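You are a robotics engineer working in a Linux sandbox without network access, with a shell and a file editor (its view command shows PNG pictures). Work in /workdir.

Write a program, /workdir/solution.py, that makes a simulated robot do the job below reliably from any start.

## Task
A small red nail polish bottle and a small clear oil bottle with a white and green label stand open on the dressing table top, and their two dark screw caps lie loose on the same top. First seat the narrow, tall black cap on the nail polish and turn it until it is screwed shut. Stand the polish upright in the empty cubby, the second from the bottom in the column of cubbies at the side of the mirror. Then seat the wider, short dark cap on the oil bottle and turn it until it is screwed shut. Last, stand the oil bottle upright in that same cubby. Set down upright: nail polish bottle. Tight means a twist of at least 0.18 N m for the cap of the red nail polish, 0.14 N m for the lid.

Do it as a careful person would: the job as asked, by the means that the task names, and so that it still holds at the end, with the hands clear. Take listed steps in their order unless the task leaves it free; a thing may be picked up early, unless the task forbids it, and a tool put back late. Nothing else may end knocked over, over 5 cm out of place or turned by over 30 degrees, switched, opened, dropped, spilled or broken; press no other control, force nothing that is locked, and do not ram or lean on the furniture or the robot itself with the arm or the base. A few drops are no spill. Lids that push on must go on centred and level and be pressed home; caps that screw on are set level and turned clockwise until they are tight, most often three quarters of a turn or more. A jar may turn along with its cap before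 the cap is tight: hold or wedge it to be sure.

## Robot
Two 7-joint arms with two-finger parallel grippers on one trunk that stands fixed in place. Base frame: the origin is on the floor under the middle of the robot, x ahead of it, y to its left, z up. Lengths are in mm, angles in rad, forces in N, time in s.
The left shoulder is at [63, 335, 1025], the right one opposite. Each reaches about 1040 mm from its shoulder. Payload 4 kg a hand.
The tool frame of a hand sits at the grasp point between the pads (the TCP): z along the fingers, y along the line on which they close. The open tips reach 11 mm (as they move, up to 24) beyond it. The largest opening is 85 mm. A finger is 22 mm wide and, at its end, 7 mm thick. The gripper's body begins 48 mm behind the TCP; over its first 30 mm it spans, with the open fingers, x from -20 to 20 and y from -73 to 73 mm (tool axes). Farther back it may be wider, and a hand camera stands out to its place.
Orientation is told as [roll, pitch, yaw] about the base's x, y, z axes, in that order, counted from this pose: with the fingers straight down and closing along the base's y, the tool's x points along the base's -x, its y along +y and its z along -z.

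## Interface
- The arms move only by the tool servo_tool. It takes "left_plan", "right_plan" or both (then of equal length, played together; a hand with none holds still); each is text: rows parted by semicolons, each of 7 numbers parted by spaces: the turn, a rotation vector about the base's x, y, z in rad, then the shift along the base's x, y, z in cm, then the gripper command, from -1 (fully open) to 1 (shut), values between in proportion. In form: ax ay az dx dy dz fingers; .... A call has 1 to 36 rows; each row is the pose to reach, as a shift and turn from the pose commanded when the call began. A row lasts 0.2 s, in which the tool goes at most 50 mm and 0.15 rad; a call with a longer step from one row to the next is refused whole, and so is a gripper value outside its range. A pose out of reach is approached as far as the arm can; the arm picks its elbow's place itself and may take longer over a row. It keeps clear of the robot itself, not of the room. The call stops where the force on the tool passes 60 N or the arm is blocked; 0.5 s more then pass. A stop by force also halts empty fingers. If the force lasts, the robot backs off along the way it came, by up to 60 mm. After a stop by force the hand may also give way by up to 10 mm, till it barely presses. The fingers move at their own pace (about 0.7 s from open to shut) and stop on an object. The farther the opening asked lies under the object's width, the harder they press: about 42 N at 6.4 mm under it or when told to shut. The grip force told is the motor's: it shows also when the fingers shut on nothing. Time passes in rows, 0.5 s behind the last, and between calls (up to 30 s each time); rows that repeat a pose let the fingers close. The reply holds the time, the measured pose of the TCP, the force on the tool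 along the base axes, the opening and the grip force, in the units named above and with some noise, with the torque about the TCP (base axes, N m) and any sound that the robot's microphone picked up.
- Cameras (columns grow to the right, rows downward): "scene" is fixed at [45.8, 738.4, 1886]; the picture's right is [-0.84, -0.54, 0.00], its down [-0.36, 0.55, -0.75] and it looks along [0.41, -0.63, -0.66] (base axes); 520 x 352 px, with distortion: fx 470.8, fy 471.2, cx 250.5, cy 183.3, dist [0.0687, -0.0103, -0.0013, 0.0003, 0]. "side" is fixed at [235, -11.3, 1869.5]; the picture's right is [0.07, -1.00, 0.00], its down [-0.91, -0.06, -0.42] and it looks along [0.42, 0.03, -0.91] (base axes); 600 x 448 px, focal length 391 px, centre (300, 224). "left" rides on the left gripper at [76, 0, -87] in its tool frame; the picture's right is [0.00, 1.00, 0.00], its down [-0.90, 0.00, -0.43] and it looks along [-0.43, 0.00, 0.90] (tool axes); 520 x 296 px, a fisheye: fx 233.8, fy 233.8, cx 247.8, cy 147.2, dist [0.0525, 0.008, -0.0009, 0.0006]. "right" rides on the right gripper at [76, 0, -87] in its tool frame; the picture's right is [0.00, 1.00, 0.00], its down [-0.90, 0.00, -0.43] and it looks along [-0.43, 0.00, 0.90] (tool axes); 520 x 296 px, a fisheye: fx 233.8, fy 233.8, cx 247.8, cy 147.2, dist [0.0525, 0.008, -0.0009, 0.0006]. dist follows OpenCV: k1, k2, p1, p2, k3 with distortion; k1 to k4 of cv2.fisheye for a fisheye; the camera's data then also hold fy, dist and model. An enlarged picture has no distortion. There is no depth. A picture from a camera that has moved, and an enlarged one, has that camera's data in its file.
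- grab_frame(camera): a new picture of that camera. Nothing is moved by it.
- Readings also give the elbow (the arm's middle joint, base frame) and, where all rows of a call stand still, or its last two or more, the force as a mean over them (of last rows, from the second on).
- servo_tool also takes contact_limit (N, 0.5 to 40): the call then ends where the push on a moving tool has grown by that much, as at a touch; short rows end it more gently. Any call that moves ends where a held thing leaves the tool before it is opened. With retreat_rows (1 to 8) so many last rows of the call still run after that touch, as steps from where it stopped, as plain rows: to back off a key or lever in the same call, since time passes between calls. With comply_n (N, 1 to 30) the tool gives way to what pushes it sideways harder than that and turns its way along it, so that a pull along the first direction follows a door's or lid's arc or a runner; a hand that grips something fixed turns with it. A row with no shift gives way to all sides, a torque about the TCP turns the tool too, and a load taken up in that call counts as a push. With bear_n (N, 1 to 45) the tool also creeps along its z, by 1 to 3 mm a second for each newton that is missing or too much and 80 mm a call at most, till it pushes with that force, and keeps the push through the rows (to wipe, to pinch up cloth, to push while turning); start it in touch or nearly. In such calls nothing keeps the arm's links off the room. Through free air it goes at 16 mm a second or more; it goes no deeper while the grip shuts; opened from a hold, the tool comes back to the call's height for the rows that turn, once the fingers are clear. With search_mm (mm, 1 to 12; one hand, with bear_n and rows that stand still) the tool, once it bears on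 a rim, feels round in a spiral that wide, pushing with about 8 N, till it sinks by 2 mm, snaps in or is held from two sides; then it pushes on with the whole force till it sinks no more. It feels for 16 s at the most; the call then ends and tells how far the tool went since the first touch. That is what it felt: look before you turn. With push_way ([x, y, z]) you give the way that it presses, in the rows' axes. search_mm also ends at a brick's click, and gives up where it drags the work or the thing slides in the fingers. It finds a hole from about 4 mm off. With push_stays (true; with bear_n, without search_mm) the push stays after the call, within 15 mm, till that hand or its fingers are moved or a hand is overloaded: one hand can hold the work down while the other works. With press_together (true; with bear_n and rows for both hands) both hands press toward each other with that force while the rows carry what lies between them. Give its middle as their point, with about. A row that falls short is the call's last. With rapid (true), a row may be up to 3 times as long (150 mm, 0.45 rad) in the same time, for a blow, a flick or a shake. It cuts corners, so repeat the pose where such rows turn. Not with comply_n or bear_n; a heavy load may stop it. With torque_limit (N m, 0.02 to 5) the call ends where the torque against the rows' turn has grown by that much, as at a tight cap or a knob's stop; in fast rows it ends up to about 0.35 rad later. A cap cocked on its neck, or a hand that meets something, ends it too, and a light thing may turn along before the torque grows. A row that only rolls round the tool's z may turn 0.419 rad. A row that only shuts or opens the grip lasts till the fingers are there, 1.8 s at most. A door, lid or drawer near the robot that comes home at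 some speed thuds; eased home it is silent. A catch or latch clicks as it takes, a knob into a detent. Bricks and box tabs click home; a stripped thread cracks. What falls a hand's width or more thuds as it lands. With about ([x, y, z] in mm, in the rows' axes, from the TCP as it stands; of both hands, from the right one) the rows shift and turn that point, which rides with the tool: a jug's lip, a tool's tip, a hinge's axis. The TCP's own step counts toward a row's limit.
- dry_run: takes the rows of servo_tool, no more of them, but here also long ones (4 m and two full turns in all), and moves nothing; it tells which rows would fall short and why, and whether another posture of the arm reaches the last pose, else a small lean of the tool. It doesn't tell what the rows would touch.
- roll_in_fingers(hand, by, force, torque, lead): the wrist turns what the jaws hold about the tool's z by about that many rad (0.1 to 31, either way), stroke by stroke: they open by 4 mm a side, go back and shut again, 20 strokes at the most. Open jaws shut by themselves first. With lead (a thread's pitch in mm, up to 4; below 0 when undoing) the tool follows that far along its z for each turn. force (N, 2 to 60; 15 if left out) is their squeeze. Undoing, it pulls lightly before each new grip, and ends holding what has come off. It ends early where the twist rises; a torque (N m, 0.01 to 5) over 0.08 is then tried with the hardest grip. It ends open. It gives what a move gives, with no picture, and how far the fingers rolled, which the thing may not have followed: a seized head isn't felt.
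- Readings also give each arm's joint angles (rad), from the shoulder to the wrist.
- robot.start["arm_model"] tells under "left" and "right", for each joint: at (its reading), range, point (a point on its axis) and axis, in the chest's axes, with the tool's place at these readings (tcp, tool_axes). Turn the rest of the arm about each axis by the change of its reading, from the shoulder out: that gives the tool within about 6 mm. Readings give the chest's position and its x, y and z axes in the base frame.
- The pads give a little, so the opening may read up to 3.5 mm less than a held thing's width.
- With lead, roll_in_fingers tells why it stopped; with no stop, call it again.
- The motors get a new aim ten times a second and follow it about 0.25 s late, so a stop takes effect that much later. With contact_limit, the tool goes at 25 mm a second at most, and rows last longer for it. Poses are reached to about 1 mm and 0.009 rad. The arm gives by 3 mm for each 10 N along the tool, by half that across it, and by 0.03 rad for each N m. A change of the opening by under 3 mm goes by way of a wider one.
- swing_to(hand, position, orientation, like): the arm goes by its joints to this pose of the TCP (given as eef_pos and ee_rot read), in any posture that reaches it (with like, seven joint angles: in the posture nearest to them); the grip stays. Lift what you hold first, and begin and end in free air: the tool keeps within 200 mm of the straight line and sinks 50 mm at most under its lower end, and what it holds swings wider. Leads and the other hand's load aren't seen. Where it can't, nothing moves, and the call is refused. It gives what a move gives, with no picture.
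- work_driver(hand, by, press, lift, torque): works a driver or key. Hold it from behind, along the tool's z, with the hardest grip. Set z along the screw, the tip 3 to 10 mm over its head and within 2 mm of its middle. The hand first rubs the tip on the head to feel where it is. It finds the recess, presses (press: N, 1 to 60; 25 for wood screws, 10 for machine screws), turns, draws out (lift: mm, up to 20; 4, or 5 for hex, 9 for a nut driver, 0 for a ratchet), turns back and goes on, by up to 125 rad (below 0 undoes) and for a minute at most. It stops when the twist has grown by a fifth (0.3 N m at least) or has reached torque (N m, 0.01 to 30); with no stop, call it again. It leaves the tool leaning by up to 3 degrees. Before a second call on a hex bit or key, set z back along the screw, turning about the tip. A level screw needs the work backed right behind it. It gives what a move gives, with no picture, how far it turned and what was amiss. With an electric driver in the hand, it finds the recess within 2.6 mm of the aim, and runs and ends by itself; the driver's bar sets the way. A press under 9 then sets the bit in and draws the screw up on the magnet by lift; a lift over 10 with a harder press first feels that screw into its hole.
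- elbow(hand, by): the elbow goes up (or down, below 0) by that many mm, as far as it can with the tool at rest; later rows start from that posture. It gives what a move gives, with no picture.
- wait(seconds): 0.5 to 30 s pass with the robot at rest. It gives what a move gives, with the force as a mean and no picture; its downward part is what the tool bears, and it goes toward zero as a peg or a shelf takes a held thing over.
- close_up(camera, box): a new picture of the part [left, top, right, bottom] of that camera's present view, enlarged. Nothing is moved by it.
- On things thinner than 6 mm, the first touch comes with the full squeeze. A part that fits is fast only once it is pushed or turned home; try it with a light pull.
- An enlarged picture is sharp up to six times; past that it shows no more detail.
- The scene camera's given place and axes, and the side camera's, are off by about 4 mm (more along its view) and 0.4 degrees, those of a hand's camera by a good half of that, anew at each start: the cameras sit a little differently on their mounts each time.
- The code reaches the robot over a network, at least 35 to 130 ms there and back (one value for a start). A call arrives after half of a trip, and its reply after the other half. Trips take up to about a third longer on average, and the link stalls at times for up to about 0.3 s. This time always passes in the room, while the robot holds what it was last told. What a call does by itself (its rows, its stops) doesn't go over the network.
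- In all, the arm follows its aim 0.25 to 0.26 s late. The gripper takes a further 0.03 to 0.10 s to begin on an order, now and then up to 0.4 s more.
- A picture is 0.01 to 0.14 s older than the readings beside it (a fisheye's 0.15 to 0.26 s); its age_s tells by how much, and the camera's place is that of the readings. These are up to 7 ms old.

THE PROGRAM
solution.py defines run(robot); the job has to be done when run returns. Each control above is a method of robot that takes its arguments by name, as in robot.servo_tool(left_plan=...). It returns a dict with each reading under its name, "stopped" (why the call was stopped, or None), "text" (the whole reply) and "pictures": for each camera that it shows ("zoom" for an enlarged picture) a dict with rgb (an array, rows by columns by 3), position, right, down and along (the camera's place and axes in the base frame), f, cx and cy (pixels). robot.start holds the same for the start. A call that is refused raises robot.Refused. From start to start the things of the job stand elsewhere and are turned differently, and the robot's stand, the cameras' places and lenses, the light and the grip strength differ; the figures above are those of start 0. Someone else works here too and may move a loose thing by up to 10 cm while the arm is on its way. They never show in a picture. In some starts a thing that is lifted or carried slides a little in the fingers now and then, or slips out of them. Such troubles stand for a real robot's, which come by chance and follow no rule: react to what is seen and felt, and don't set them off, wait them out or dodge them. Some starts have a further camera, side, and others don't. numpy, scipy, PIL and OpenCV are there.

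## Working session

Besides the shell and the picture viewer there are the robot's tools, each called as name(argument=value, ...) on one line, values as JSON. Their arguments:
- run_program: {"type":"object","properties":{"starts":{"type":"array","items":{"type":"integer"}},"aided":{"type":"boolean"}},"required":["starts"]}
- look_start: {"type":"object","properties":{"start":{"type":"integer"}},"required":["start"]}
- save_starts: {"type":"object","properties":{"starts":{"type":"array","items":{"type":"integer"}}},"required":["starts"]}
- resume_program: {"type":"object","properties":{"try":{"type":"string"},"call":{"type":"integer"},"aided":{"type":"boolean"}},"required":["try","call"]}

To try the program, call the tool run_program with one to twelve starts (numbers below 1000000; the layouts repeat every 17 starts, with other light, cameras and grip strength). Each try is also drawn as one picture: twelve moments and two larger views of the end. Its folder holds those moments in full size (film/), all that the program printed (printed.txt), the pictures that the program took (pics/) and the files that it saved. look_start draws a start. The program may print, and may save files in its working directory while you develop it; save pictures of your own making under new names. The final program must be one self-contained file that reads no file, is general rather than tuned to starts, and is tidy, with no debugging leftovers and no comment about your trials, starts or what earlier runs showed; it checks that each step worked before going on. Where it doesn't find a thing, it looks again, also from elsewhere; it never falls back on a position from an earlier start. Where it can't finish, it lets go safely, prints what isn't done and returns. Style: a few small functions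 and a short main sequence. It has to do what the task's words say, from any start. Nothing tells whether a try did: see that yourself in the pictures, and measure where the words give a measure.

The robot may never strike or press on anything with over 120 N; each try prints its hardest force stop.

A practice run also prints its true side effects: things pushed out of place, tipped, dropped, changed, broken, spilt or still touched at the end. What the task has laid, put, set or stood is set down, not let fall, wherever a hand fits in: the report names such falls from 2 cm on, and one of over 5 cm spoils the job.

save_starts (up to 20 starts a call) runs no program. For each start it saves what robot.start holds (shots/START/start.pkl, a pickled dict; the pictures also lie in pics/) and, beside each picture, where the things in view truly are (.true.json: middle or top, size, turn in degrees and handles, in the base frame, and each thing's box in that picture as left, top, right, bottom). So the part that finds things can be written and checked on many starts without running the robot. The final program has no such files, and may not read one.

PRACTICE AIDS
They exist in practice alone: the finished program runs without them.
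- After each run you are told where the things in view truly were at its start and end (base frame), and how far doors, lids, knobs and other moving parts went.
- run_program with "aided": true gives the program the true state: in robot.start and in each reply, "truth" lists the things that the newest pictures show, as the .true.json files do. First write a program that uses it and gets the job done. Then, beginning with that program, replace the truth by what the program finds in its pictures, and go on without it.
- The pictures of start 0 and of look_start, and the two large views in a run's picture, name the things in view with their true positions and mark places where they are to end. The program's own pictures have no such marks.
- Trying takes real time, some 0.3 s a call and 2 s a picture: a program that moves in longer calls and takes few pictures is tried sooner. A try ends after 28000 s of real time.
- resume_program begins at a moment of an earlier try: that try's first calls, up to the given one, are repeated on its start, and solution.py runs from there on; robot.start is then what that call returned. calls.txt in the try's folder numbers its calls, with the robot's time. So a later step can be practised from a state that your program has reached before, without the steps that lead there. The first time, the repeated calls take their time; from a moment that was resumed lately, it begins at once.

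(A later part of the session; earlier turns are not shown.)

```bash
cd /workdir; ls -la . src dev; cat src/a_head.py src/b_vision.py
```

```text
.:
total 40
drwxr-xr-x  8 agent agent 4096 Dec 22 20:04 .
drwxr-xr-x 22 root  root  4096 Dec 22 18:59 ..
drwxr-xr-x  2 agent agent 4096 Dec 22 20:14 dev
drwxr-xr-x  2 agent agent 4096 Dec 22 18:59 pics
drwxr-xr-x 11 agent agent 4096 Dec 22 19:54 runs
drwxr-xr-x 39 agent agent 4096 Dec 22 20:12 shots
-rw-r--r--  1 agent agent 7405 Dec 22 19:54 solution.py
drwxr-xr-x  2 agent agent 4096 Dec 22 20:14 src
drwxr-xr-x  3 agent agent 4096 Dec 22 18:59 start0

dev:
total 72
drwxr-xr-x 2 agent agent 4096 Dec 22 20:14 .
drwxr-xr-x 8 agent agent 4096 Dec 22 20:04 ..
-rw-r--r-- 1 agent agent 4209 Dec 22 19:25 base.py
-rw-r--r-- 1 agent agent  964 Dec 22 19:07 data.py
-rw-r--r-- 1 agent agent 1138 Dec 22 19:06 e1.py
-rw-r--r-- 1 agent agent  848 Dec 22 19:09 e2.py
-rw-r--r-- 1 agent agent 1244 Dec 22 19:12 e3.py
-rw-r--r-- 1 agent agent 2433 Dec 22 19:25 e4.py
-rw-r--r-- 1 agent agent  993 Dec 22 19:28 e5.py
-rw-r--r-- 1 agent agent 1040 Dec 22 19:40 e6.py
-rw-r--r-- 1 agent agent  748 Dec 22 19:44 e7.py
-rw-r--r-- 1 agent agent 1538 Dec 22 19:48 e8.py
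-rw-r--r-- 1 agent agent 1341 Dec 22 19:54 e9.py
-rw-r--r-- 1 agent agent  499 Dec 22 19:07 mont.py
-rw-r--r-- 1 agent agent  730 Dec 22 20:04 t_dresser.py
-rw-r--r-- 1 agent agent 1920 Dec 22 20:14 t_plan.py
-rw-r--r-- 1 agent agent 1855 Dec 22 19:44 util.py

src:
total 40
drwxr-xr-x 2 agent agent  4096 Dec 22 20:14 .
drwxr-xr-x 8 agent agent  4096 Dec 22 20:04 ..
-rw-r--r-- 1 agent agent  3344 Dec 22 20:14 a_head.py
-rw-r--r-- 1 agent agent  4644 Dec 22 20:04 b_vision.py
-rw-r--r-- 1 agent agent  5359 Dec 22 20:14 c_robot.py
-rw-r--r-- 1 agent agent 12266 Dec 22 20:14 d_plan.py
"""Screw the caps on the nail polish and the oil bottle and stand both in the empty cubby.

Lengths are in mm. All work is done in the dresser's frame: origin on the floor under the
middle of the cubby, x toward the wall, y toward the mirror, z up.
"""
import contextlib
import functools
import itertools
import warnings
from dataclasses import dataclass

import cv2
import numpy as np
from scipy.optimize import minimize
from scipy.spatial import KDTree
from scipy.spatial.distance import cdist
from scipy.spatial.transform import Rotation as Rot

warnings.filterwarnings("ignore", "Gimbal lock")

UP = np.array([0.0, 0.0, 1.0])
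FINGERS_DOWN = np.diag([-1.0, 1.0, -1.0])

# The dresser's measures.
TOP, SHELF, CEILING = 750.0, 1078.0, 1284.0
FRONT, HUTCH, WALL = -369.0, -69.0, 71.0
RIGHT, LEFT, HALF_CUBBY = -118.0, 682.0, 102.0
TOP_EDGES = [((FRONT, RIGHT, TOP), (FRONT, LEFT, TOP)),
             ((FRONT, RIGHT, TOP), (HUTCH, RIGHT, TOP)),
             ((FRONT, LEFT, TOP), (HUTCH, LEFT, TOP))]
CUBBY_EDGES = ([((HUTCH, y, 910), (HUTCH, y, 1400)) for y in (RIGHT, -HALF_CUBBY, HALF_CUBBY, -RIGHT)]
               + [((HUTCH, -HALF_CUBBY, z), (HUTCH, HALF_CUBBY, z))
                  for z in (SHELF - 16, SHELF, CEILING, CEILING + 16)])
FURNITURE = np.array([  # boxes, low and high corner
    [(FRONT, RIGHT, 0), (WALL, LEFT, TOP)],
    [(HUTCH, RIGHT, 890), (WALL, LEFT, SHELF)],
    [(HUTCH, RIGHT, CEILING), (WALL, LEFT, 2500)],
    [(HUTCH, HALF_CUBBY, 890), (WALL, LEFT, 2500)],
    [(HUTCH, RIGHT, 0), (WALL, -HALF_CUBBY, 2500)],
    [(HUTCH, LEFT - 16, 0), (WALL, LEFT, 2500)],
    [(WALL - 16, -3000, 0), (3000, 3000, 2500)]]) + [(-14, -14, 0), (14, 14, 0)]
CLUTTER_HEIGHT = 45.0

# The robot's measures.
UPPER_ARM, FOREARM, HAND = 420.8, 314.4, 309.5
JOINT_LOW = np.array([-1.6, -2.19, -3.05, 0.15, -3.05, -2.04, -3.05])
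JOINT_HIGH = np.array([1.6, 2.19, 3.05, 2.53, 3.05, 2.04, 3.05])
PARKED = np.array([-0.2, -0.3, 0.0, 1.95, 0.0, 1.45, 0.0])
PAD_DEPTH = 10.0  # from the fingertips to the axis of what they hold
STROKE = 90.0  # degrees that a cap is turned between two grips


class Failed(Exception):
    """A step did not work."""


@dataclass(eq=False)
class Thing:
    """A round thing: its outline as (height, radius), and where its foot is, once seen."""
    name: str
    profile: list
    colour: str
    grip_height: float = 0.0
    neck: float = 0.0  # how much of it goes into the shut cap
    foot: np.ndarray = None

    @property
    def height(self):
        return self.profile[-1][0]

    @property
    def width(self):
        return 2 * max(radius for _, radius in self.profile)

    def rings(self):
        """Points round the outline, ring by ring, from the foot."""
        angles = np.linspace(0, 2 * np.pi, 32, endpoint=False)
        return np.array([np.column_stack([r * np.cos(angles), r * np.sin(angles), 0 * angles + h])
                         for h, r in self.profile])


def make_things():
    return [Thing("nail polish", [(0, 12.5), (1.5, 13.4), (22, 13.4), (26.5, 11.2), (30, 5), (39, 5)], "red", neck=8),
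            Thing("tall cap", [(0, 8.8), (26.5, 6.9), (28, 5.6)], "dark", 20),
            Thing("oil bottle", [(0, 14.5), (2, 16), (43, 16), (58, 9.2), (60, 10.6), (62, 9), (79, 9)], "glass", 28, neck=14),
            Thing("short cap", [(0, 11.8), (16, 11.6), (18, 10)], "dark")]


# ---------------------------------------------------------------- pictures

def unit(v):
    return v / np.linalg.norm(v, axis=-1, keepdims=True)


def turn_z(degrees):
    return Rot.from_euler("z", degrees, degrees=True).as_matrix()


def project(pic, points):
    """Pixels of points; those behind the camera land far outside the picture."""
    c = (points - pic["position"]) @ np.column_stack([pic["right"], pic["down"], pic["along"]])
    off, depth = np.hypot(c[..., 0], c[..., 1]) + 1e-9, np.maximum(c[..., 2], 1e-3)
    if pic.get("model") == "fisheye":
        radius, k = np.arctan2(off, depth), pic["dist"][:4]
    else:
        radius, k = off / depth, pic.get("dist", [0.0])[:2]
    radius = radius * np.polyval([*k[::-1], 1], np.minimum(radius, 1.6) ** 2)
    return c[..., :2] * (radius / off)[..., None] * pic["f"] + [pic["cx"], pic["cy"]]


def sample(image, pixels):
    """The image at a grid of pixels, and which of them lie inside it."""
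    u, v = np.clip(np.moveaxis(pixels, -1, 0), -9, 9999).astype(np.float32)
    inside = (u > 1) & (v > 1) & (u < image.shape[1] - 2) & (v < image.shape[0] - 2)
    return cv2.remap(image, u, v, cv2.INTER_LINEAR, borderMode=cv2.BORDER_REPLICATE), inside


def log_colour(rgb):
    return np.log(rgb.astype(np.float32) + 6)


def edge_field(image, blur, faint):
    """Per pixel (cos, sin) of twice the edge's angle, scaled toward 1 for edges over 'faint'."""
    image = np.atleast_3d(cv2.GaussianBlur(image, (0, 0), blur))
    gy, gx = np.gradient(image, axis=(0, 1))
    field = np.dstack([(gx * gx - gy * gy).mean(2), 2 * (gx * gy).mean(2)])
    return field / (np.linalg.norm(field, axis=2, keepdims=True) + faint ** 2)


def is_wood(colour):
    red, blue = colour[..., 0] - colour[..., 1], colour[..., 2] - colour[..., 1]
    return (abs(red + 0.04) < 0.2) & (blue < -0.04) & (blue > -0.6)


# ---------------------------------------------------------------- finding the dresser

def rough_dresser_poses(pics, cell=5.0):
    """Poses (x, y, degrees) at which the top's outline and colour fit the pictures, best first."""
    y, x = np.mgrid[-1300:1300:cell, -300:1700:cell]
    plane = np.dstack([x, y, np.full_like(x, TOP)])
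    features = np.zeros(x.shape + (3,), np.float32)
    for pic in pics:
        colour, inside = sample(log_colour(pic["rgb"]), project(pic, plane))
        features += np.dstack([edge_field(colour, 1.2, 0.03), is_wood(colour) - 0.5]) * inside[..., None]
    middle, half = np.array([(FRONT + HUTCH) / 2, (RIGHT + LEFT) / 2, 0]), 92
    y, x = np.mgrid[-half:half + 1, -half:half + 1] * cell
    found = []
    for degrees in range(-100, 101, 2):
        local = np.dstack([x, y, 0 * x]) @ turn_z(degrees) + middle
        top = (local[..., 0] > FRONT) & (local[..., 1] > RIGHT) & (local[..., 1] < LEFT)
        template = np.dstack([edge_field(top.astype(np.float32), 1.2, 0.15), top * 0.08])
        template *= (local[..., :1] < HUTCH)
        scores = cv2.matchTemplate(features, template.astype(np.float32), cv2.TM_CCORR)
        _, score, _, (col, row) = cv2.minMaxLoc(scores)
        origin = plane[row + half, col + half] - turn_z(degrees) @ middle
        found.append((score, (origin[0], origin[1], degrees)))
    return [pose for _, pose in sorted(found, reverse=True)]


def edge_agreement(pics, fields, edges, pose):
    """How well edges of the dresser at this pose lie on edges of the pictures, from 0 to 1."""
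    ends = np.array(edges) @ turn_z(pose[2]).T + [pose[0], pose[1], 0]
    points = np.concatenate([np.linspace(a, b, int(np.linalg.norm(b - a) / 6)) for a, b in ends])
    ways = np.concatenate([[unit(b - a)] * int(np.linalg.norm(b - a) / 6) for a, b in ends])
    total = count = 0
    for pic, field in zip(pics, fields):
        pixels = project(pic, points)
        dx, dy = unit(project(pic, points + ways) - pixels + 1e-9).T
        seen, inside = sample(field, pixels[None])
        total += ((seen[0, :, 0] * (dy * dy - dx * dx) - seen[0, :, 1] * 2 * dx * dy) * inside).sum()
        count += inside.sum()
    return total / (count + 100)


def fit_dresser(pics, pose, blurs=(2.0, 1.0)):
    """The pose near a rough one at which the dresser's edges fit best, and how well."""
    for blur in blurs:
        fields = [edge_field(log_colour(pic["rgb"]), blur, 0.08 / blur) for pic in pics]
        simplex = pose + np.vstack([np.zeros(3), np.diag([2, 2, 0.3]) * blur])
        best = minimize(lambda p: -edge_agreement(pics, fields, TOP_EDGES + CUBBY_EDGES, p), pose,
                        method="Nelder-Mead", options=dict(initial_simplex=simplex, xatol=0.05))
        pose = best.x
    return -best.fun, pose
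```

```bash
cd /workdir; cat src/c_robot.py src/d_plan.py; cat dev/t_plan.py dev/data.py
```

```text
# ---------------------------------------------------------------- the robot

class Rig:
    """The robot and what it knows of the table, in the dresser's frame."""

    def __init__(self, robot, things):
        self.robot, self.reading, self.things = robot, dict(robot.start), things
        self.axes, self.origin = np.eye(3), np.zeros(3)
        self.arms = [Arm(self, "left"), Arm(self, "right")]
        self.clutter = np.empty((0, 2))

    def call(self, control, **arguments):
        try:
            self.reading.update(getattr(self.robot, control)(**arguments))
        except self.robot.Refused as why:
            raise Failed(f"{control} was refused: {why}") from why
        return self.reading

    def from_base(self, point):
        return (np.asarray(point) - self.origin) @ self.axes

    def placed(self, pic):
        """A picture with its camera's place and axes in the dresser's frame."""
        return dict(pic, position=self.from_base(pic["position"]),
                    **{axis: pic[axis] @ self.axes for axis in ("right", "down", "along")})

    def other(self, arm):
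        return self.arms[arm is self.arms[0]]


class Arm:
    def __init__(self, rig, name):
        self.rig, self.name = rig, name
        side = 1 if name == "right" else -1
        self.signs = np.array([side, 1, -side, 1, -side, 1, -side])
        self.shoulder = np.add(rig.reading["chest position"], rig.reading["arm_model"][name]["point"][1])
        self.opening = 85.0
        self.load = None

    def read(self, what):
        return np.array(self.rig.reading[f"{self.name}_{what}"])

    @property
    def point(self):
        return self.rig.from_base(self.read("eef_pos"))

    @property
    def axes(self):
        return self.rig.axes.T @ Rot.from_euler("xyz", self.read("ee_rot")).as_matrix() @ FINGERS_DOWN

    def links(self, postures):
        """Shoulder, elbow, wrist, tool point and tool axes for rows of joint angles."""
        angles = np.atleast_2d(postures) * self.signs
        upper = Rot.from_matrix(self.rig.axes.T) * Rot.from_euler("ZYZ", angles[:, :3])
        fore = upper * Rot.from_euler("YZ", angles[:, 3:5])
        hand = fore * Rot.from_euler("YZ", angles[:, 5:] + [0, np.pi])
        shoulder = self.rig.from_base(self.shoulder) + 0 * angles[:, :3]
        elbow = shoulder + upper.apply(UP * UPPER_ARM)
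        wrist = elbow + fore.apply(UP * FOREARM)
        return shoulder, elbow, wrist, wrist + hand.apply(UP * HAND), hand.as_matrix()

    def postures(self, points, axes, bend):
        """Joint angles, elbow up and wrist bent up (-1) or down (1), or None if out of reach."""
        axes = self.rig.axes @ axes
        wrist = points @ self.rig.axes.T + self.rig.origin - HAND * axes[:, :, 2] - self.shoulder
        cosine = ((wrist ** 2).sum(1) - UPPER_ARM ** 2 - FOREARM ** 2) / (2 * UPPER_ARM * FOREARM)
        if abs(cosine).max() > 1:
            return None
        elbow, swivel = np.arccos(cosine), np.arctan2(wrist[:, 1], wrist[:, 0])
        lean = (np.arctan2(np.hypot(wrist[:, 0], wrist[:, 1]), wrist[:, 2])
                - np.arctan2(FOREARM * np.sin(elbow), UPPER_ARM + FOREARM * cosine))
        fore = Rot.from_euler("ZY", np.column_stack([swivel, lean + elbow]))
        hand = (fore.inv() * Rot.from_matrix(axes * [-1, -1, 1])).as_euler("ZYZ")
        if bend < 0:
            hand = hand * [1, -1, 1] - np.copysign(np.pi, hand) * [1, 0, 1]
        return np.column_stack([swivel, lean, 0 * lean, elbow, hand]) * self.signs

    def play(self, rows, **options):
        """Run rows of (turn, shift) from the present pose; True if the call was stopped."""
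        to_base = self.rig.axes
        plan = ";".join(" ".join(f"{v:.4f}" for v in (*to_base @ turn, *to_base @ shift / 10,
                                                      1 - self.opening / 42.5)) for turn, shift in rows)
        return bool(self.rig.call("servo_tool", **{f"{self.name}_plan": plan}, **options)["stopped"])

    def slide(self, shift, turn=np.zeros(3), step=25.0, **options):
        """Shift and turn the tool evenly; True if the call was stopped."""
        count = int(min(35, 1 + max(np.linalg.norm(shift) / step, np.linalg.norm(turn) / 0.12)))
        return self.play([(turn * t, shift * t) for t in np.arange(1, count + 1) / count], **options)

    def move(self, point, axes=None, **options):
        """Go straight to a pose."""
        turn = Rot.from_matrix((self.axes if axes is None else axes) @ self.axes.T).as_rotvec()
        if self.slide(point - self.point, turn, **options):
            raise Failed(f"the {self.name} hand was stopped: {self.rig.reading['stopped']}")
        if np.linalg.norm(self.point - point) > 5:
            raise Failed(f"the {self.name} hand did not get there")

    def fingers(self, opening):
        self.opening = opening
        self.play([(np.zeros(3), np.zeros(3))] * 2)

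    def swing(self, posture):
        *_, point, axes = self.links(posture)
        angles = Rot.from_matrix(self.rig.axes @ axes[0] @ FINGERS_DOWN).as_euler("xyz")
        reply = self.rig.call("swing_to", hand=self.name, orientation=angles.tolist(), like=posture.tolist(),
                              position=(self.rig.axes @ point[0] + self.rig.origin).tolist())
        if reply["stopped"]:
            raise Failed(f"the {self.name} arm was stopped: {reply['stopped']}")


# ---------------------------------------------------------------- room to move

def finger_reach(opening):
    """How far the fingertips stand beyond the tool point."""
    return np.sqrt(57 ** 2 - (opening / 2 - 5) ** 2) - 33.5


@functools.cache
def hand_points(opening, spacing):
    """Points on the fingers, the cameras and their housings, in the tool's frame."""
    tip, inner = finger_reach(opening), opening / 2
    finger = [[(-11, inner, tip - 40), (11, inner + 13, tip)],
              [(-14, inner, tip - 55), (14, inner + 33, tip - 39)],
              [(-18, 0, -92), (18, 65 + opening / 8, tip - 68)]]
    boxes = np.array(finger + [np.multiply(box, [1, -1, 1]) for box in finger]
                     + [[(-54, -18, -124), (-31, 18, -86)], [(63, -14, -118), (89, 14, -86)],
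                        [(89, -14, -118), (100, 14, -98)], [(37, -48, -170), (82, 48, -142)]])
    return np.concatenate([list(itertools.product(*(np.linspace(a, b, 2 + int(abs(b - a) / spacing))
                                                    for a, b in zip(*box)))) for box in boxes])


def body_balls(arm, postures, hand):
    """Middles (posture, ball, 3) and radii of balls along the arm, then of the hand's points."""
    shoulder, elbow, wrist, point, axes = arm.links(postures)
    balls = np.concatenate([np.linspace(shoulder, elbow, 9), np.linspace(elbow, wrist, 7),
                            np.linspace(wrist, point - 135 * axes[:, :, 2], 7)])
    radii = np.repeat([60, 55, 42, 0], [9, 7, 7, len(hand)])
    return np.concatenate([balls.swapaxes(0, 1), point[:, None] + hand @ axes.swapaxes(1, 2)], 1), radii


def gap_to_thing(points, thing):
    """Distance of each point from a standing thing."""
    heights, radii = np.transpose(thing.profile)
    dx, dy, dz = (points - thing.foot).T
    return np.maximum(np.hypot(dx, dy) - np.interp(dz, heights, radii),
                      abs(dz - thing.height / 2) - thing.height / 2)


def slack(arm, postures, opening, other, ignore=None, load=None, spare=0.0):
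    """1 where the arm has ample room all along the postures, down to 0 where it has none."""
    if postures is None:
        return 0.0
    rig, hand = arm.rig, hand_points(round(opening), 25 if spare else 12)
    balls, radii = body_balls(arm, postures, hand if load is None else np.vstack([hand, load]))
    points, radii = balls.reshape(-1, 3), np.tile(radii, len(balls)) + spare
    for low, high in FURNITURE:
        if (np.maximum(low - points, points - high).max(1) - radii).min() < 1.5:
            return 0.0
    gaps = [12.0] + [(gap_to_thing(points, thing) - radii).min()
                     for thing in rig.things if thing is not ignore and thing.foot is not None]
    low = points[:, 2] - radii < TOP + CLUTTER_HEIGHT
    if low.any() and len(rig.clutter):
        gaps.append((KDTree(rig.clutter).query(points[low, :2])[0] - radii[low]).min())
    others, other_radii = body_balls(rig.other(arm), other, hand_points(40, 25))
    post = rig.from_base(np.linspace([0, 0, 700], [0, 0, 1800], 30))
    for balls, sizes in ((others[0], other_radii), (post, 40)):
        gaps.append(((cdist(points, balls) - sizes).min(1) - radii).min())
    return float(np.clip((min(gaps) - 2) / 10, 0, 1))


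def along(arm, poses, bend):
    """Postures along straight moves through the poses, or None if the joints can't follow."""
    points, axes = [], []
    for (p, a), (q, b) in zip(poses, poses[1:] or poses):
        turn = Rot.from_matrix(b @ a.T).as_rotvec()
        steps = np.linspace(0, 1, 2 + int(max(np.linalg.norm(q - p) / 16, np.linalg.norm(turn) / 0.2)))[:, None]
        points.append(p + (q - p) * steps)
        axes.append(Rot.from_rotvec(turn * steps).as_matrix() @ a)
    postures = arm.postures(np.concatenate(points), np.concatenate(axes), bend)
    if (postures is None or (postures < JOINT_LOW + 0.1).any() or (postures > JOINT_HIGH - 0.1).any()
            or abs(postures[:, 5]).min() < 0.25 or abs(np.diff(postures, axis=0)).max() > 0.5):
        return None
    return postures


def best(options):
    """Of (slack, option) pairs, the first with ample room, else the one with the most."""
    winner = (0.0, None)
    for option in options:
        if option[0] > winner[0]:
            winner = option
        if winner[0] >= 1:
            break
    return winner


def routes(arm, goal):
    """Free ways by the joints to a posture: the straight one first, then ever wider detours."""
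    start, other = arm.read("joint angles"), arm.rig.other(arm).read("joint angles")

    def free(a, b):
        postures = np.linspace(a, b, 3 + int(abs(b - a).max() / 0.07))[1:]
        return (arm.links(postures)[3][:, 2].min() > TOP + 70
                and slack(arm, postures, arm.opening, other, spare=15) > 0)

    if free(start, goal):
        yield [start, goal]
    random = np.random.default_rng(0)
    for spread in np.linspace(0.1, 0.8, 300):
        detour = (random.normal(size=(2, 7)) * [1, 0.7, 0, 1, 1, 1, 0.5] - [0, 1, 0, 0, 0, 0, 0]) * spread
        first, second = np.clip([start, goal] + detour, JOINT_LOW + 0.1, JOINT_HIGH - 0.1)
        if free(start, first) and free(second, goal) and free(first, second):
            yield [start, first, second, goal]


def travel(arm, goal):
    """Swing the empty hand to a posture, in hops short enough to keep to the checked way."""
    for attempt in range(4):
        if abs(arm.read("joint angles") - goal).max() < 0.05:
            return
        route = next(itertools.islice(routes(arm, goal), attempt, None), [])
        with contextlib.suppress(Failed):
            for a, b in zip(route, route[1:]):
                for posture in np.linspace(a, b, 2 + int(abs(b - a)[:6].max() / 0.9))[1:]:
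                    arm.swing(posture)
            if route:
                return
    raise Failed(f"the {arm.name} arm found no free way")


# ---------------------------------------------------------------- choosing grips

def hand_axes(heading, dip):
    """Tool axes for fingers that point along a heading, 'dip' degrees down, the camera on top."""
    return turn_z(heading) @ Rot.from_euler("y", dip + 90, degrees=True).as_matrix() @ turn_z(180)


@dataclass
class Grip:
    """A way to take a thing that stands at 'foot'."""
    arm: Arm
    thing: Thing
    foot: np.ndarray
    heading: float
    dip: float
    bend: int

    @property
    def opening(self):
        return self.thing.width + 16

    @property
    def axes(self):
        return hand_axes(self.heading, self.dip)

    @property
    def point(self):
        dip = np.radians(self.dip)
        height = max(self.thing.grip_height, 4 + PAD_DEPTH * np.sin(dip) + 11 * np.cos(dip))
        return self.foot + UP * height - self.axes[:, 2] * (finger_reach(self.thing.width) - PAD_DEPTH)

    @property
    def way_in(self):
        """Tool points: in free air, just short of the thing, and round it."""
        short = self.point - self.axes[:, 2] * (self.thing.width / 2 + 42)
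        back = -45 * turn_z(self.heading)[:, 0] * (self.dip < 80)
        return [short + back + UP * 70, short, self.point]

    @property
    def postures(self):
        return along(self.arm, [(point, self.axes) for point in self.way_in], self.bend)

    def slack(self, other=PARKED):
        postures = self.postures
        if postures is None or not slack(self.arm, postures[:1], self.opening, other, spare=16):
            return 0.0
        return slack(self.arm, postures, self.opening, other, ignore=self.thing)


def grips(arms, thing, foot, dips, other=PARKED):
    """The possible grips as (slack, grip), those that suit the joints best first."""
    found = [Grip(arm, thing, foot, heading, dip, bend) for arm in arms for dip in dips for bend in (-1, 1)
             for heading in (range(-180, 180, 15) if dip > 80 else range(-75, 121, 15))]
    reachable = [(np.square(postures[-1] - [0, 0.7, 0, 1.4, 0, 1.0 * grip.bend, 0]) @ [0, 0, 0, 2, 0.3, 1, 0.2], grip)
                 for grip in found if (postures := grip.postures) is not None]
    for _, grip in sorted(reachable, key=lambda pair: pair[0]):
        if room := grip.slack(other):
            yield room, grip


def carry_way(grip, point, axes, other=PARKED):
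    """(slack, poses) of the lowest good way to bring the gripped thing to just over a tool pose."""
    thing, start = grip.thing, grip.point
    load = (thing.rings()[:, ::4].reshape(-1, 3) + grip.foot - start) @ grip.axes
    options = []
    for lift in (15, 50, 105, 160):
        if point[2] > SHELF:
            before = point + UP * 25 - 140 * unit(axes[:, 2] * [1, 1, 0])
            way = [(start + UP * lift, grip.axes), (before, axes), (point + UP * 25, axes)]
        else:
            height = max(start[2], point[2]) + lift
            way = [(np.append(start[:2], height), grip.axes), (np.append(point[:2], height), axes),
                   (point + UP * 15, axes)]
        postures = along(grip.arm, [(start + UP * 5, grip.axes)] + way, grip.bend)
        options.append((slack(grip.arm, postures, thing.width, other, thing, load), way))
    return best(options)


def plan_carry(rig, thing, places):
    """A grip, a way and a last grip that bring a thing to one of the places."""
    def options():
        takes = list(grips(rig.arms, thing, thing.foot, (25, 40, 60)))
        for place in places:
            puts = list(grips(rig.arms, thing, place, (25, 40, 60)))
            pairs = [(min(a, b), take, put) for a, take in takes for b, put in puts
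                     if (take.arm, take.dip, take.bend) == (put.arm, put.dip, put.bend)]
            pairs.sort(key=lambda pair: (-pair[0], abs(pair[1].heading - pair[2].heading) > 45))
            for room, take, put in pairs[:12]:
                way_room, way = carry_way(take, put.point, put.axes)
                yield min(room, way_room), (take, way, put)

    room, plan = best(options())
    if not room:
        raise Failed(f"no way to carry the {thing.name}")
    return plan


def free_places(rig, thing, places):
    """Those of the places where the thing would stand well clear of all else, the nearest first."""
    taken = np.vstack([[t.foot[:2] for t in rig.things if t is not thing and t.foot is not None], rig.clutter])
    return sorted((np.array(place, float) for place in places if cdist([place[:2]], taken).min() > 55),
                  key=lambda place: np.linalg.norm(place - thing.foot))


def turning_grips(hold, cap):
    """(slack, grip) for the other hand on the cap as it sits on the held bottle, a whole stroke long."""
    arm, bottle = hold.arm.rig.other(hold.arm), hold.thing
    for offset in (0, 30, -30, 60, -60, 90, -90):
        grip = Grip(arm, cap, hold.foot + UP * (bottle.height - bottle.neck), hold.heading + offset, 90, 1)
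        stroke = [(grip.way_in[0], grip.axes), (grip.point, grip.axes)] + [
            (grip.point, turn_z(degrees) @ grip.axes) for degrees in (STROKE / 2, -STROKE / 2 - 20)]
        room = slack(arm, along(arm, stroke, 1), cap.width + 10, hold.postures[-1], ignore=bottle)
        if room and slack(arm, grip.postures[:1], grip.opening, hold.postures[-1], spare=16):
            yield room, grip


def plan_workplace(rig, bottle, cap):
    """Grips for holding the bottle, level and so at the table's edge, and for turning the cap."""
    edge = ([(FRONT + 50, y, TOP) for y in np.arange(RIGHT + 50, LEFT - 50, 35)]
            + [(x, RIGHT + 50, TOP) for x in np.arange(FRONT + 85, HUTCH - 120, 35)])
    here = [bottle.foot] if min(bottle.foot[0] - FRONT, bottle.foot[1] - RIGHT) > 22 else []

    def options(places, cap_stays):
        for place in places:
            for room, hold in grips(rig.arms, bottle, place, [10]):
                turn_room, turn = best(turning_grips(hold, cap))
                if turn_room and cap_stays:
                    room = min(room, best(grips([turn.arm], cap, cap.foot, [90], hold.postures[-1]))[0])
                yield min(room, turn_room), (hold, turn)

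    for least in (0.6, 0.0):
        for cap_stays, places in itertools.product((True, False), (here, free_places(rig, bottle, edge))):
            room, plan = best(options(places, cap_stays))
            if room > least:
                return plan
    raise Failed(f"no place where both hands reach the {bottle.name}")
import sys,time; sys.path.insert(0,'/workdir/dev')
from data import load
exec(''.join(open('/workdir/src/'+f).read() for f in ['a_head.py','b_vision.py','c_robot.py','d_plan.py']))
class Fake:
    Refused=RuntimeError
def clutter():
    B=[(-310,-195,410,435),(-200,-125,358,490),(-175,-125,535,662),(-82,0,200,670),(-68,0,-88,-10)]
    return np.array([(x,y) for a,b,c,d in B for x in np.arange(a,b+1,8) for y in np.arange(c,d+1,8)],float)
def gs(g): return f'{g.arm.name} {g.foot.round()[:2]} h{g.heading} d{g.dip} b{g.bend}'
for s in map(int,sys.argv[1:]):
    d,T,R,o=load(s); f=Fake(); f.start=d
    things=make_things(); rig=Rig(f,things); rig.axes,rig.origin=R,o; rig.clutter=clutter()
    for t,n in ((things[0],'nail polish bottle'),(things[2],'oil dropper bottle')): t.foot=rig.from_base(T[n]['centre'])*[1,1,0]+UP*TOP
    things[1].foot=np.array([-299,241,TOP]); things[3].foot=np.array([-289,1,TOP])
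    print('start',s,rig.from_base([0,0,0]).round(),things[0].foot.round(),things[2].foot.round())
    for bottle,cap in (things[:2],things[2:]):
      t0=time.time()
      try:
        hold,turn=plan_workplace(rig,bottle,cap); print('   hold',gs(hold),'%.2f'%hold.slack(),'turn',turn.arm.name,turn.heading-hold.heading,'t%.1f'%(time.time()-t0),end='')
        if hold.foot is not bottle.foot:
            a,w,b=plan_carry(rig,bottle,[hold.foot]); print(' | carry',gs(a),b.heading,'lift',round(w[0][0][2]-a.point[2]),'%.2f'%a.slack(),end=''); bottle.foot=hold.foot
        r,g=best(grips([turn.arm],cap,cap.foot,[90],hold.postures[-1])); print(' | cap %.2f'%r,end='')
        rig.things=[t for t in rig.things if t is not cap]
        a,w,b=plan_carry(rig,bottle,[np.array([-20,y,SHELF]) for y in ((40,-40) if bottle is things[0] else (-bottle0,))]); print(' | shelve',gs(a),gs(b),'%.2f'%b.slack(),'t%.1f'%(time.time()-t0)); bottle.foot=b.foot; bottle0=b.foot[1]
      except Failed as e: print('  FAILED',e)
import json,pickle,glob,sys
sys.path.insert(0,'/workdir/dev')
from base import *
def load(s):
    d=pickle.load(open(f'/workdir/shots/{s}/start.pkl','rb'))
    T={}
    for f in glob.glob(f'/workdir/shots/{s}/pics/*.true.json'):
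        for t in json.load(open(f))['things']: T[t['name']]=t
    c=T['second hutch cubby']
    R=Rot.from_euler('z',c['yaw']+90,degrees=True).as_matrix(); o=np.array(c['top'])*[1,1,0]
    return d,T,R,o
def warp(P,pts):
    sh=pts.shape[:2]; uv=project(P,pts.reshape(-1,3)).reshape(*sh,2).astype(np.float32)
    return cv2.remap(P['rgb'],uv[...,0],uv[...,1],cv2.INTER_CUBIC)
def grid(im,a0,da,b0,db,step=50):
    im=im.copy();h,w=im.shape[:2]
    for v in range(-2000,2500,step):
        r=int(round((v-a0)/da)); c=int(round((v-b0)/db))
        if 0<=r<h: im[r,::6]=(255,255,0); cv2.putText(im,str(v),(0,r-2),0,.35,(255,255,0))
        if 0<=c<w: im[::6,c]=(255,255,0); cv2.putText(im,str(v),(c+2,10),0,.35,(255,255,0))
    return im
```

```bash
cd /workdir; cat dev/base.py dev/util.py dev/e9.py; ls runs runs/010* ; ls shots/0 shots/0/pics
```

```text
import pickle, time, os
import numpy as np, cv2
from scipy.spatial.transform import Rotation as Rot
DOWN = np.diag([-1., 1., -1.])
def unit(v): v=np.asarray(v,float); return v/np.linalg.norm(v)
def aim(head, dip, cam_up=True):
    """tool axes: heading (deg), dip below horizontal (deg)"""
    h,d=np.radians([head,dip])
    z=np.array([np.cos(h)*np.cos(d),np.sin(h)*np.cos(d),-np.sin(d)])
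    x=np.array([np.cos(h)*np.sin(d),np.sin(h)*np.sin(d),np.cos(d)])
    if not cam_up: x=-x
    return np.column_stack([x,np.cross(z,x),z])
class Bot:
    def __init__(s, robot):
        s.r=robot; s.last=dict(robot.start); s.grip={'left':-1.,'right':-1.}; s.n=0
    def call(s,name,quiet=False,**k):
        o=getattr(s.r,name)(**k); s.last.update(o)
        return o
    def pose(s,h):
        return np.array(s.last[h+'_eef_pos']), Rot.from_euler('xyz',s.last[h+'_ee_rot']).as_matrix()@DOWN
    def swing(s,h,p,R,like=None):
        k={} if like is None else dict(like=[float(v) for v in like])
        return s.call('swing_to',hand=h,position=[float(v) for v in p],orientation=[float(v) for v in Rot.from_matrix(R@DOWN).as_euler('xyz')],**k)
    def move(s,h,p=None,R=None,g=None,step=30,turn=.12,hold=0,**k):
        p0,R0=s.pose(h)
        d=np.zeros(3) if p is None else np.asarray(p,float)-p0
        rv=np.zeros(3) if R is None else Rot.from_matrix(R@R0.T).as_rotvec()
        if g is not None: s.grip[h]=g
        n=max(1,int(np.ceil(max(np.linalg.norm(d)/step,np.linalg.norm(rv)/turn))))
        n=min(n,36-hold)
        rows=[np.r_[rv*t,d*t/10,s.grip[h]] for t in list(np.arange(1,n+1)/n)+[1]*hold]
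        return s.call('servo_tool',**{h+'_plan':';'.join(' '.join('%.4f'%v for v in r) for r in rows)},**k)
    def pic(s,cam,box=None,name=None):
        o=s.call('grab_frame',camera=cam) if box is None else s.call('close_up',camera=cam,box=[int(v) for v in box])
        P=o['pictures'][cam if box is None else 'zoom']
        if name:
            cv2.imwrite(name+'.png',P['rgb'][...,::-1]); pickle.dump((P,{k:v for k,v in s.last.items() if k!='pictures'}),open(name+'.pkl','wb'))
        return P
def project(P,X):
    X=np.atleast_2d(X)-P['position']
    c=X@np.column_stack([P['right'],P['down'],P['along']])
    r=np.hypot(c[:,0],c[:,1])+1e-9
    if P.get('model')=='fisheye':
        t=np.arctan2(r,c[:,2]);k=P['dist']
        sc=t*(1+k[0]*t**2+k[1]*t**4+k[2]*t**6+k[3]*t**8)/r
    else:
        sc=1/c[:,2]
        if 'dist' in P:
            q=(r*sc)**2;k=P['dist']; sc=sc*(1+k[0]*q+k[1]*q*q)
    return np.column_stack([P['cx']+P['f']*c[:,0]*sc,P['cy']+P.get('fy',P['f'])*c[:,1]*sc])
from scipy.optimize import least_squares
def chain(start,h,q):
    m=start['arm_model'][h]; R=np.eye(3); t=np.array(start['chest position']); pts=[]; axs=[]
    for a,p,d in zip(np.array(m['axis']),np.array(m['point']),np.asarray(q)-m['at']):
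        pts.append(R@p+t); axs.append(R@a)
        Q=cv2.Rodrigues(a*d)[0]; t=t+R@(p-Q@p); R=R@Q
    return np.array(pts),R@np.array(m['tcp'])+t,R@np.array(m['tool_axes']).T
def ik(start,h,p,R,seeds=None,margin=.1):
    m=start['arm_model'][h]; lo,hi=np.array(m['range']).T+np.array([[margin],[-margin]])
    def res(q):
        pts,t,Q=chain(start,h,q)
        return np.r_[t-p,300*cv2.Rodrigues(Q@R.T)[0].ravel(),1.0*q[2]]
    out=[]
    for s in seeds or [[0,.5,0,1.5,a,b,c] for a,b,c in [(0,1,0),(0,-1,0),(1.5,-1,-1.5),(-1.5,-1,1.5),(1.5,1,-1.5),(-1.5,1,1.5),(0,1,2),(0,1,-2)]]:
        r=least_squares(res,np.clip(s,lo+1e-3,hi-1e-3),bounds=(lo,hi),max_nfev=40)
        out.append((np.linalg.norm(r.fun[:6]),r.x))
    out.sort(key=lambda e:(e[0]>2,abs(e[1][2])+.1*abs(e[1][4])+.1*abs(e[1][6])))
    return out[0]
def ik2(h,p,R,flip):
    s=1 if h=='right' else -1
    S=np.array([60,-330*s,1024.8]); w=p-309.5*R[:,2]-S
    d=np.linalg.norm(w); c=(d*d-420.8**2-314.4**2)/(2*420.8*314.4)
    if abs(c)>1: return None
    q4=np.arccos(c); az=np.arctan2(w[1],w[0])
    q2=np.arctan2(np.hypot(*w[:2]),w[2])-np.arctan2(314.4*np.sin(q4),420.8+314.4*c)
    a,b,g=(Rot.from_euler('ZY',[az,q2+q4]).inv()*Rot.from_matrix(R@np.diag([-1,-1,1]))).as_euler('ZYZ')
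    if flip: a,b,g=a-np.copysign(np.pi,a),-b,g-np.copysign(np.pi,g)
    return np.array([s*az,q2,0,q4,-s*a,b,-s*g])

import warnings; warnings.simplefilter('ignore')
def G(w): return float(np.clip(1-w/42.5,-1,1))
def go(b,h,p,R,flip):
    q=ik2(h,np.array(p,float),R,flip)
    o=b.swing(h,p,R,q); print(h,'swing',q.round(2),'->',o[h+'_joint angles'],o['stopped'],o['time_s'])
def rep(b,h,tag):
    o=b.last; print(tag,h,o['time_s'],o[h+'_eef_pos'],o[h+'_ee_rot'],'F',o[h+'_ft_force'],'T',o[h+'_wrist_torque'],'w',o[h+'_gripper_width'],o[h+'_grasp_force'],o['stopped'], '|',' / '.join(l for l in o['text'].split('\n') if not l.startswith(('left_','right_','chest','time_s'))))
def truth(b,names):
    for t in b.last.get('truth',[]):
        if t['name'] in names and t['centre'][2]<1200: print('    ',t)
def zoom(b,cam,X,w,name):
    P=b.last['P_'+cam]; p,R=b.pose(cam)
    Q=dict(P,position=p+R@[76,0,-87],right=R@[0,1,0],down=R@[-.903,0,-.43],along=R@[-.43,0,.903])
    u,v=project(Q,X)[0]; b.pic(cam,[u-w,v-w,u+w,v+w],name)
N=['nail polish bottle','cap of the red nail polish']

def rows(b,h,L,**k):
    return b.call('servo_tool',**{h+'_plan':';'.join(' '.join('%.4f'%v for v in r) for r in L)},**k)
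def settle(b,h,p,R,n=5,tol=.3):
    for i in range(n):
        b.move(h,p,R); e=b.pose(h)[0]-p; print('   settle',e.round(1))
        if np.linalg.norm(e[:2])<tol: break
def resume(robot):
    b=Bot(robot); b.grip=dict(left=1.,right=1.)
    for h in ('left','right'): b.last['P_'+h]=dict(f=233.8,fy=233.8,cx=247.8,cy=147.2,dist=[0.0525, 0.008, -0.0009, 0.0006],model='fisheye')
    return b
def brief(b,tag):
    o=b.last; print(tag,o['time_s'],o['left_eef_pos'],o['left_ee_rot'][2],'F',o['left_ft_force'],'T',o['left_wrist_torque'][2],o['right_wrist_torque'][2],'w',o['left_gripper_width'],o['right_gripper_width'],(o['stopped'] or '')[:150])
def tr(b):
    b.pic('right'); print('     ',[(t['centre'],t['yaw'],t['tilt']) for t in b.last['truth'] if t['name'] in N])
def run(robot):
    b=resume(robot); RC=Rot.from_euler('z',210,degrees=True).as_matrix()@DOWN
    def H():
        p,R=b.pose('right'); return p+12*R[:,2]
    def tq(n=5):
        T=[]
        for i in range(n):
            o=b.call('wait',seconds=.5); T.append([o['left_wrist_torque'][2],o['right_wrist_torque'][2]])
        return np.mean(T,0).round(3),np.std(T,0).round(3),o['left_mean force'],H().round(1),o['left_gripper_width']
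    def regrip(back):
        rows(b,'left',[[0,0,0,0,0,0,G(27)]]*2+[[0,0,back*i/6,0,0,0,G(27)] for i in range(1,7)])
        b.move('left',[*H()[:2],b.pose('left')[0][2]])
        print('open',tq())
        rows(b,'left',[[0,0,0,0,0,0,1]]*3); print('shut',tq())
    d=np.array([549,164])-H()[:2]; rows(b,'left',[[0,0,0,*(d/10),0,1]]*2)
    rows(b,'left',[[0,0,-.2*i,0,0,0,1] for i in range(1,11)],bear_n=3); brief(b,'turn'); tr(b)
    regrip(2.)
    rows(b,'left',[[0,0,-.2*i,0,0,0,1] for i in range(1,11)],bear_n=3); brief(b,'turn'); tr(b)
    regrip(2.)
    for k in range(12):
        rows(b,'left',[[0,0,-.04*i,0,0,0,1] for i in range(1,3)]); print(k,b.last['left_ee_rot'][2],tq())
        if k%2: tr(b)
    regrip(1.); tr(b)
    rows(b,'left',[[0,0,0,0,0,0,G(27)]]*2)
    for t in (.26,.35,.5):
        b.call('roll_in_fingers',hand='left',by=1.,force=60,torque=t,lead=3); rep(b,'left','roll'); tr(b)
runs:
002_start0
003_start7
004_start7
005_start11
006_start11
007_start11
008_start11
009_start11
010_start11

runs/010_start11:
calls.txt
film
film.png
pics
printed.txt
solution.py
shots/0:
pics
start.pkl

shots/0/pics:
000_left.json
000_left.png
000_left.true.json
000_right.json
000_right.png
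000_right.true.json
000_scene.json
000_scene.png
000_scene.true.json
000_side.json
000_side.png
000_side.true.json
```

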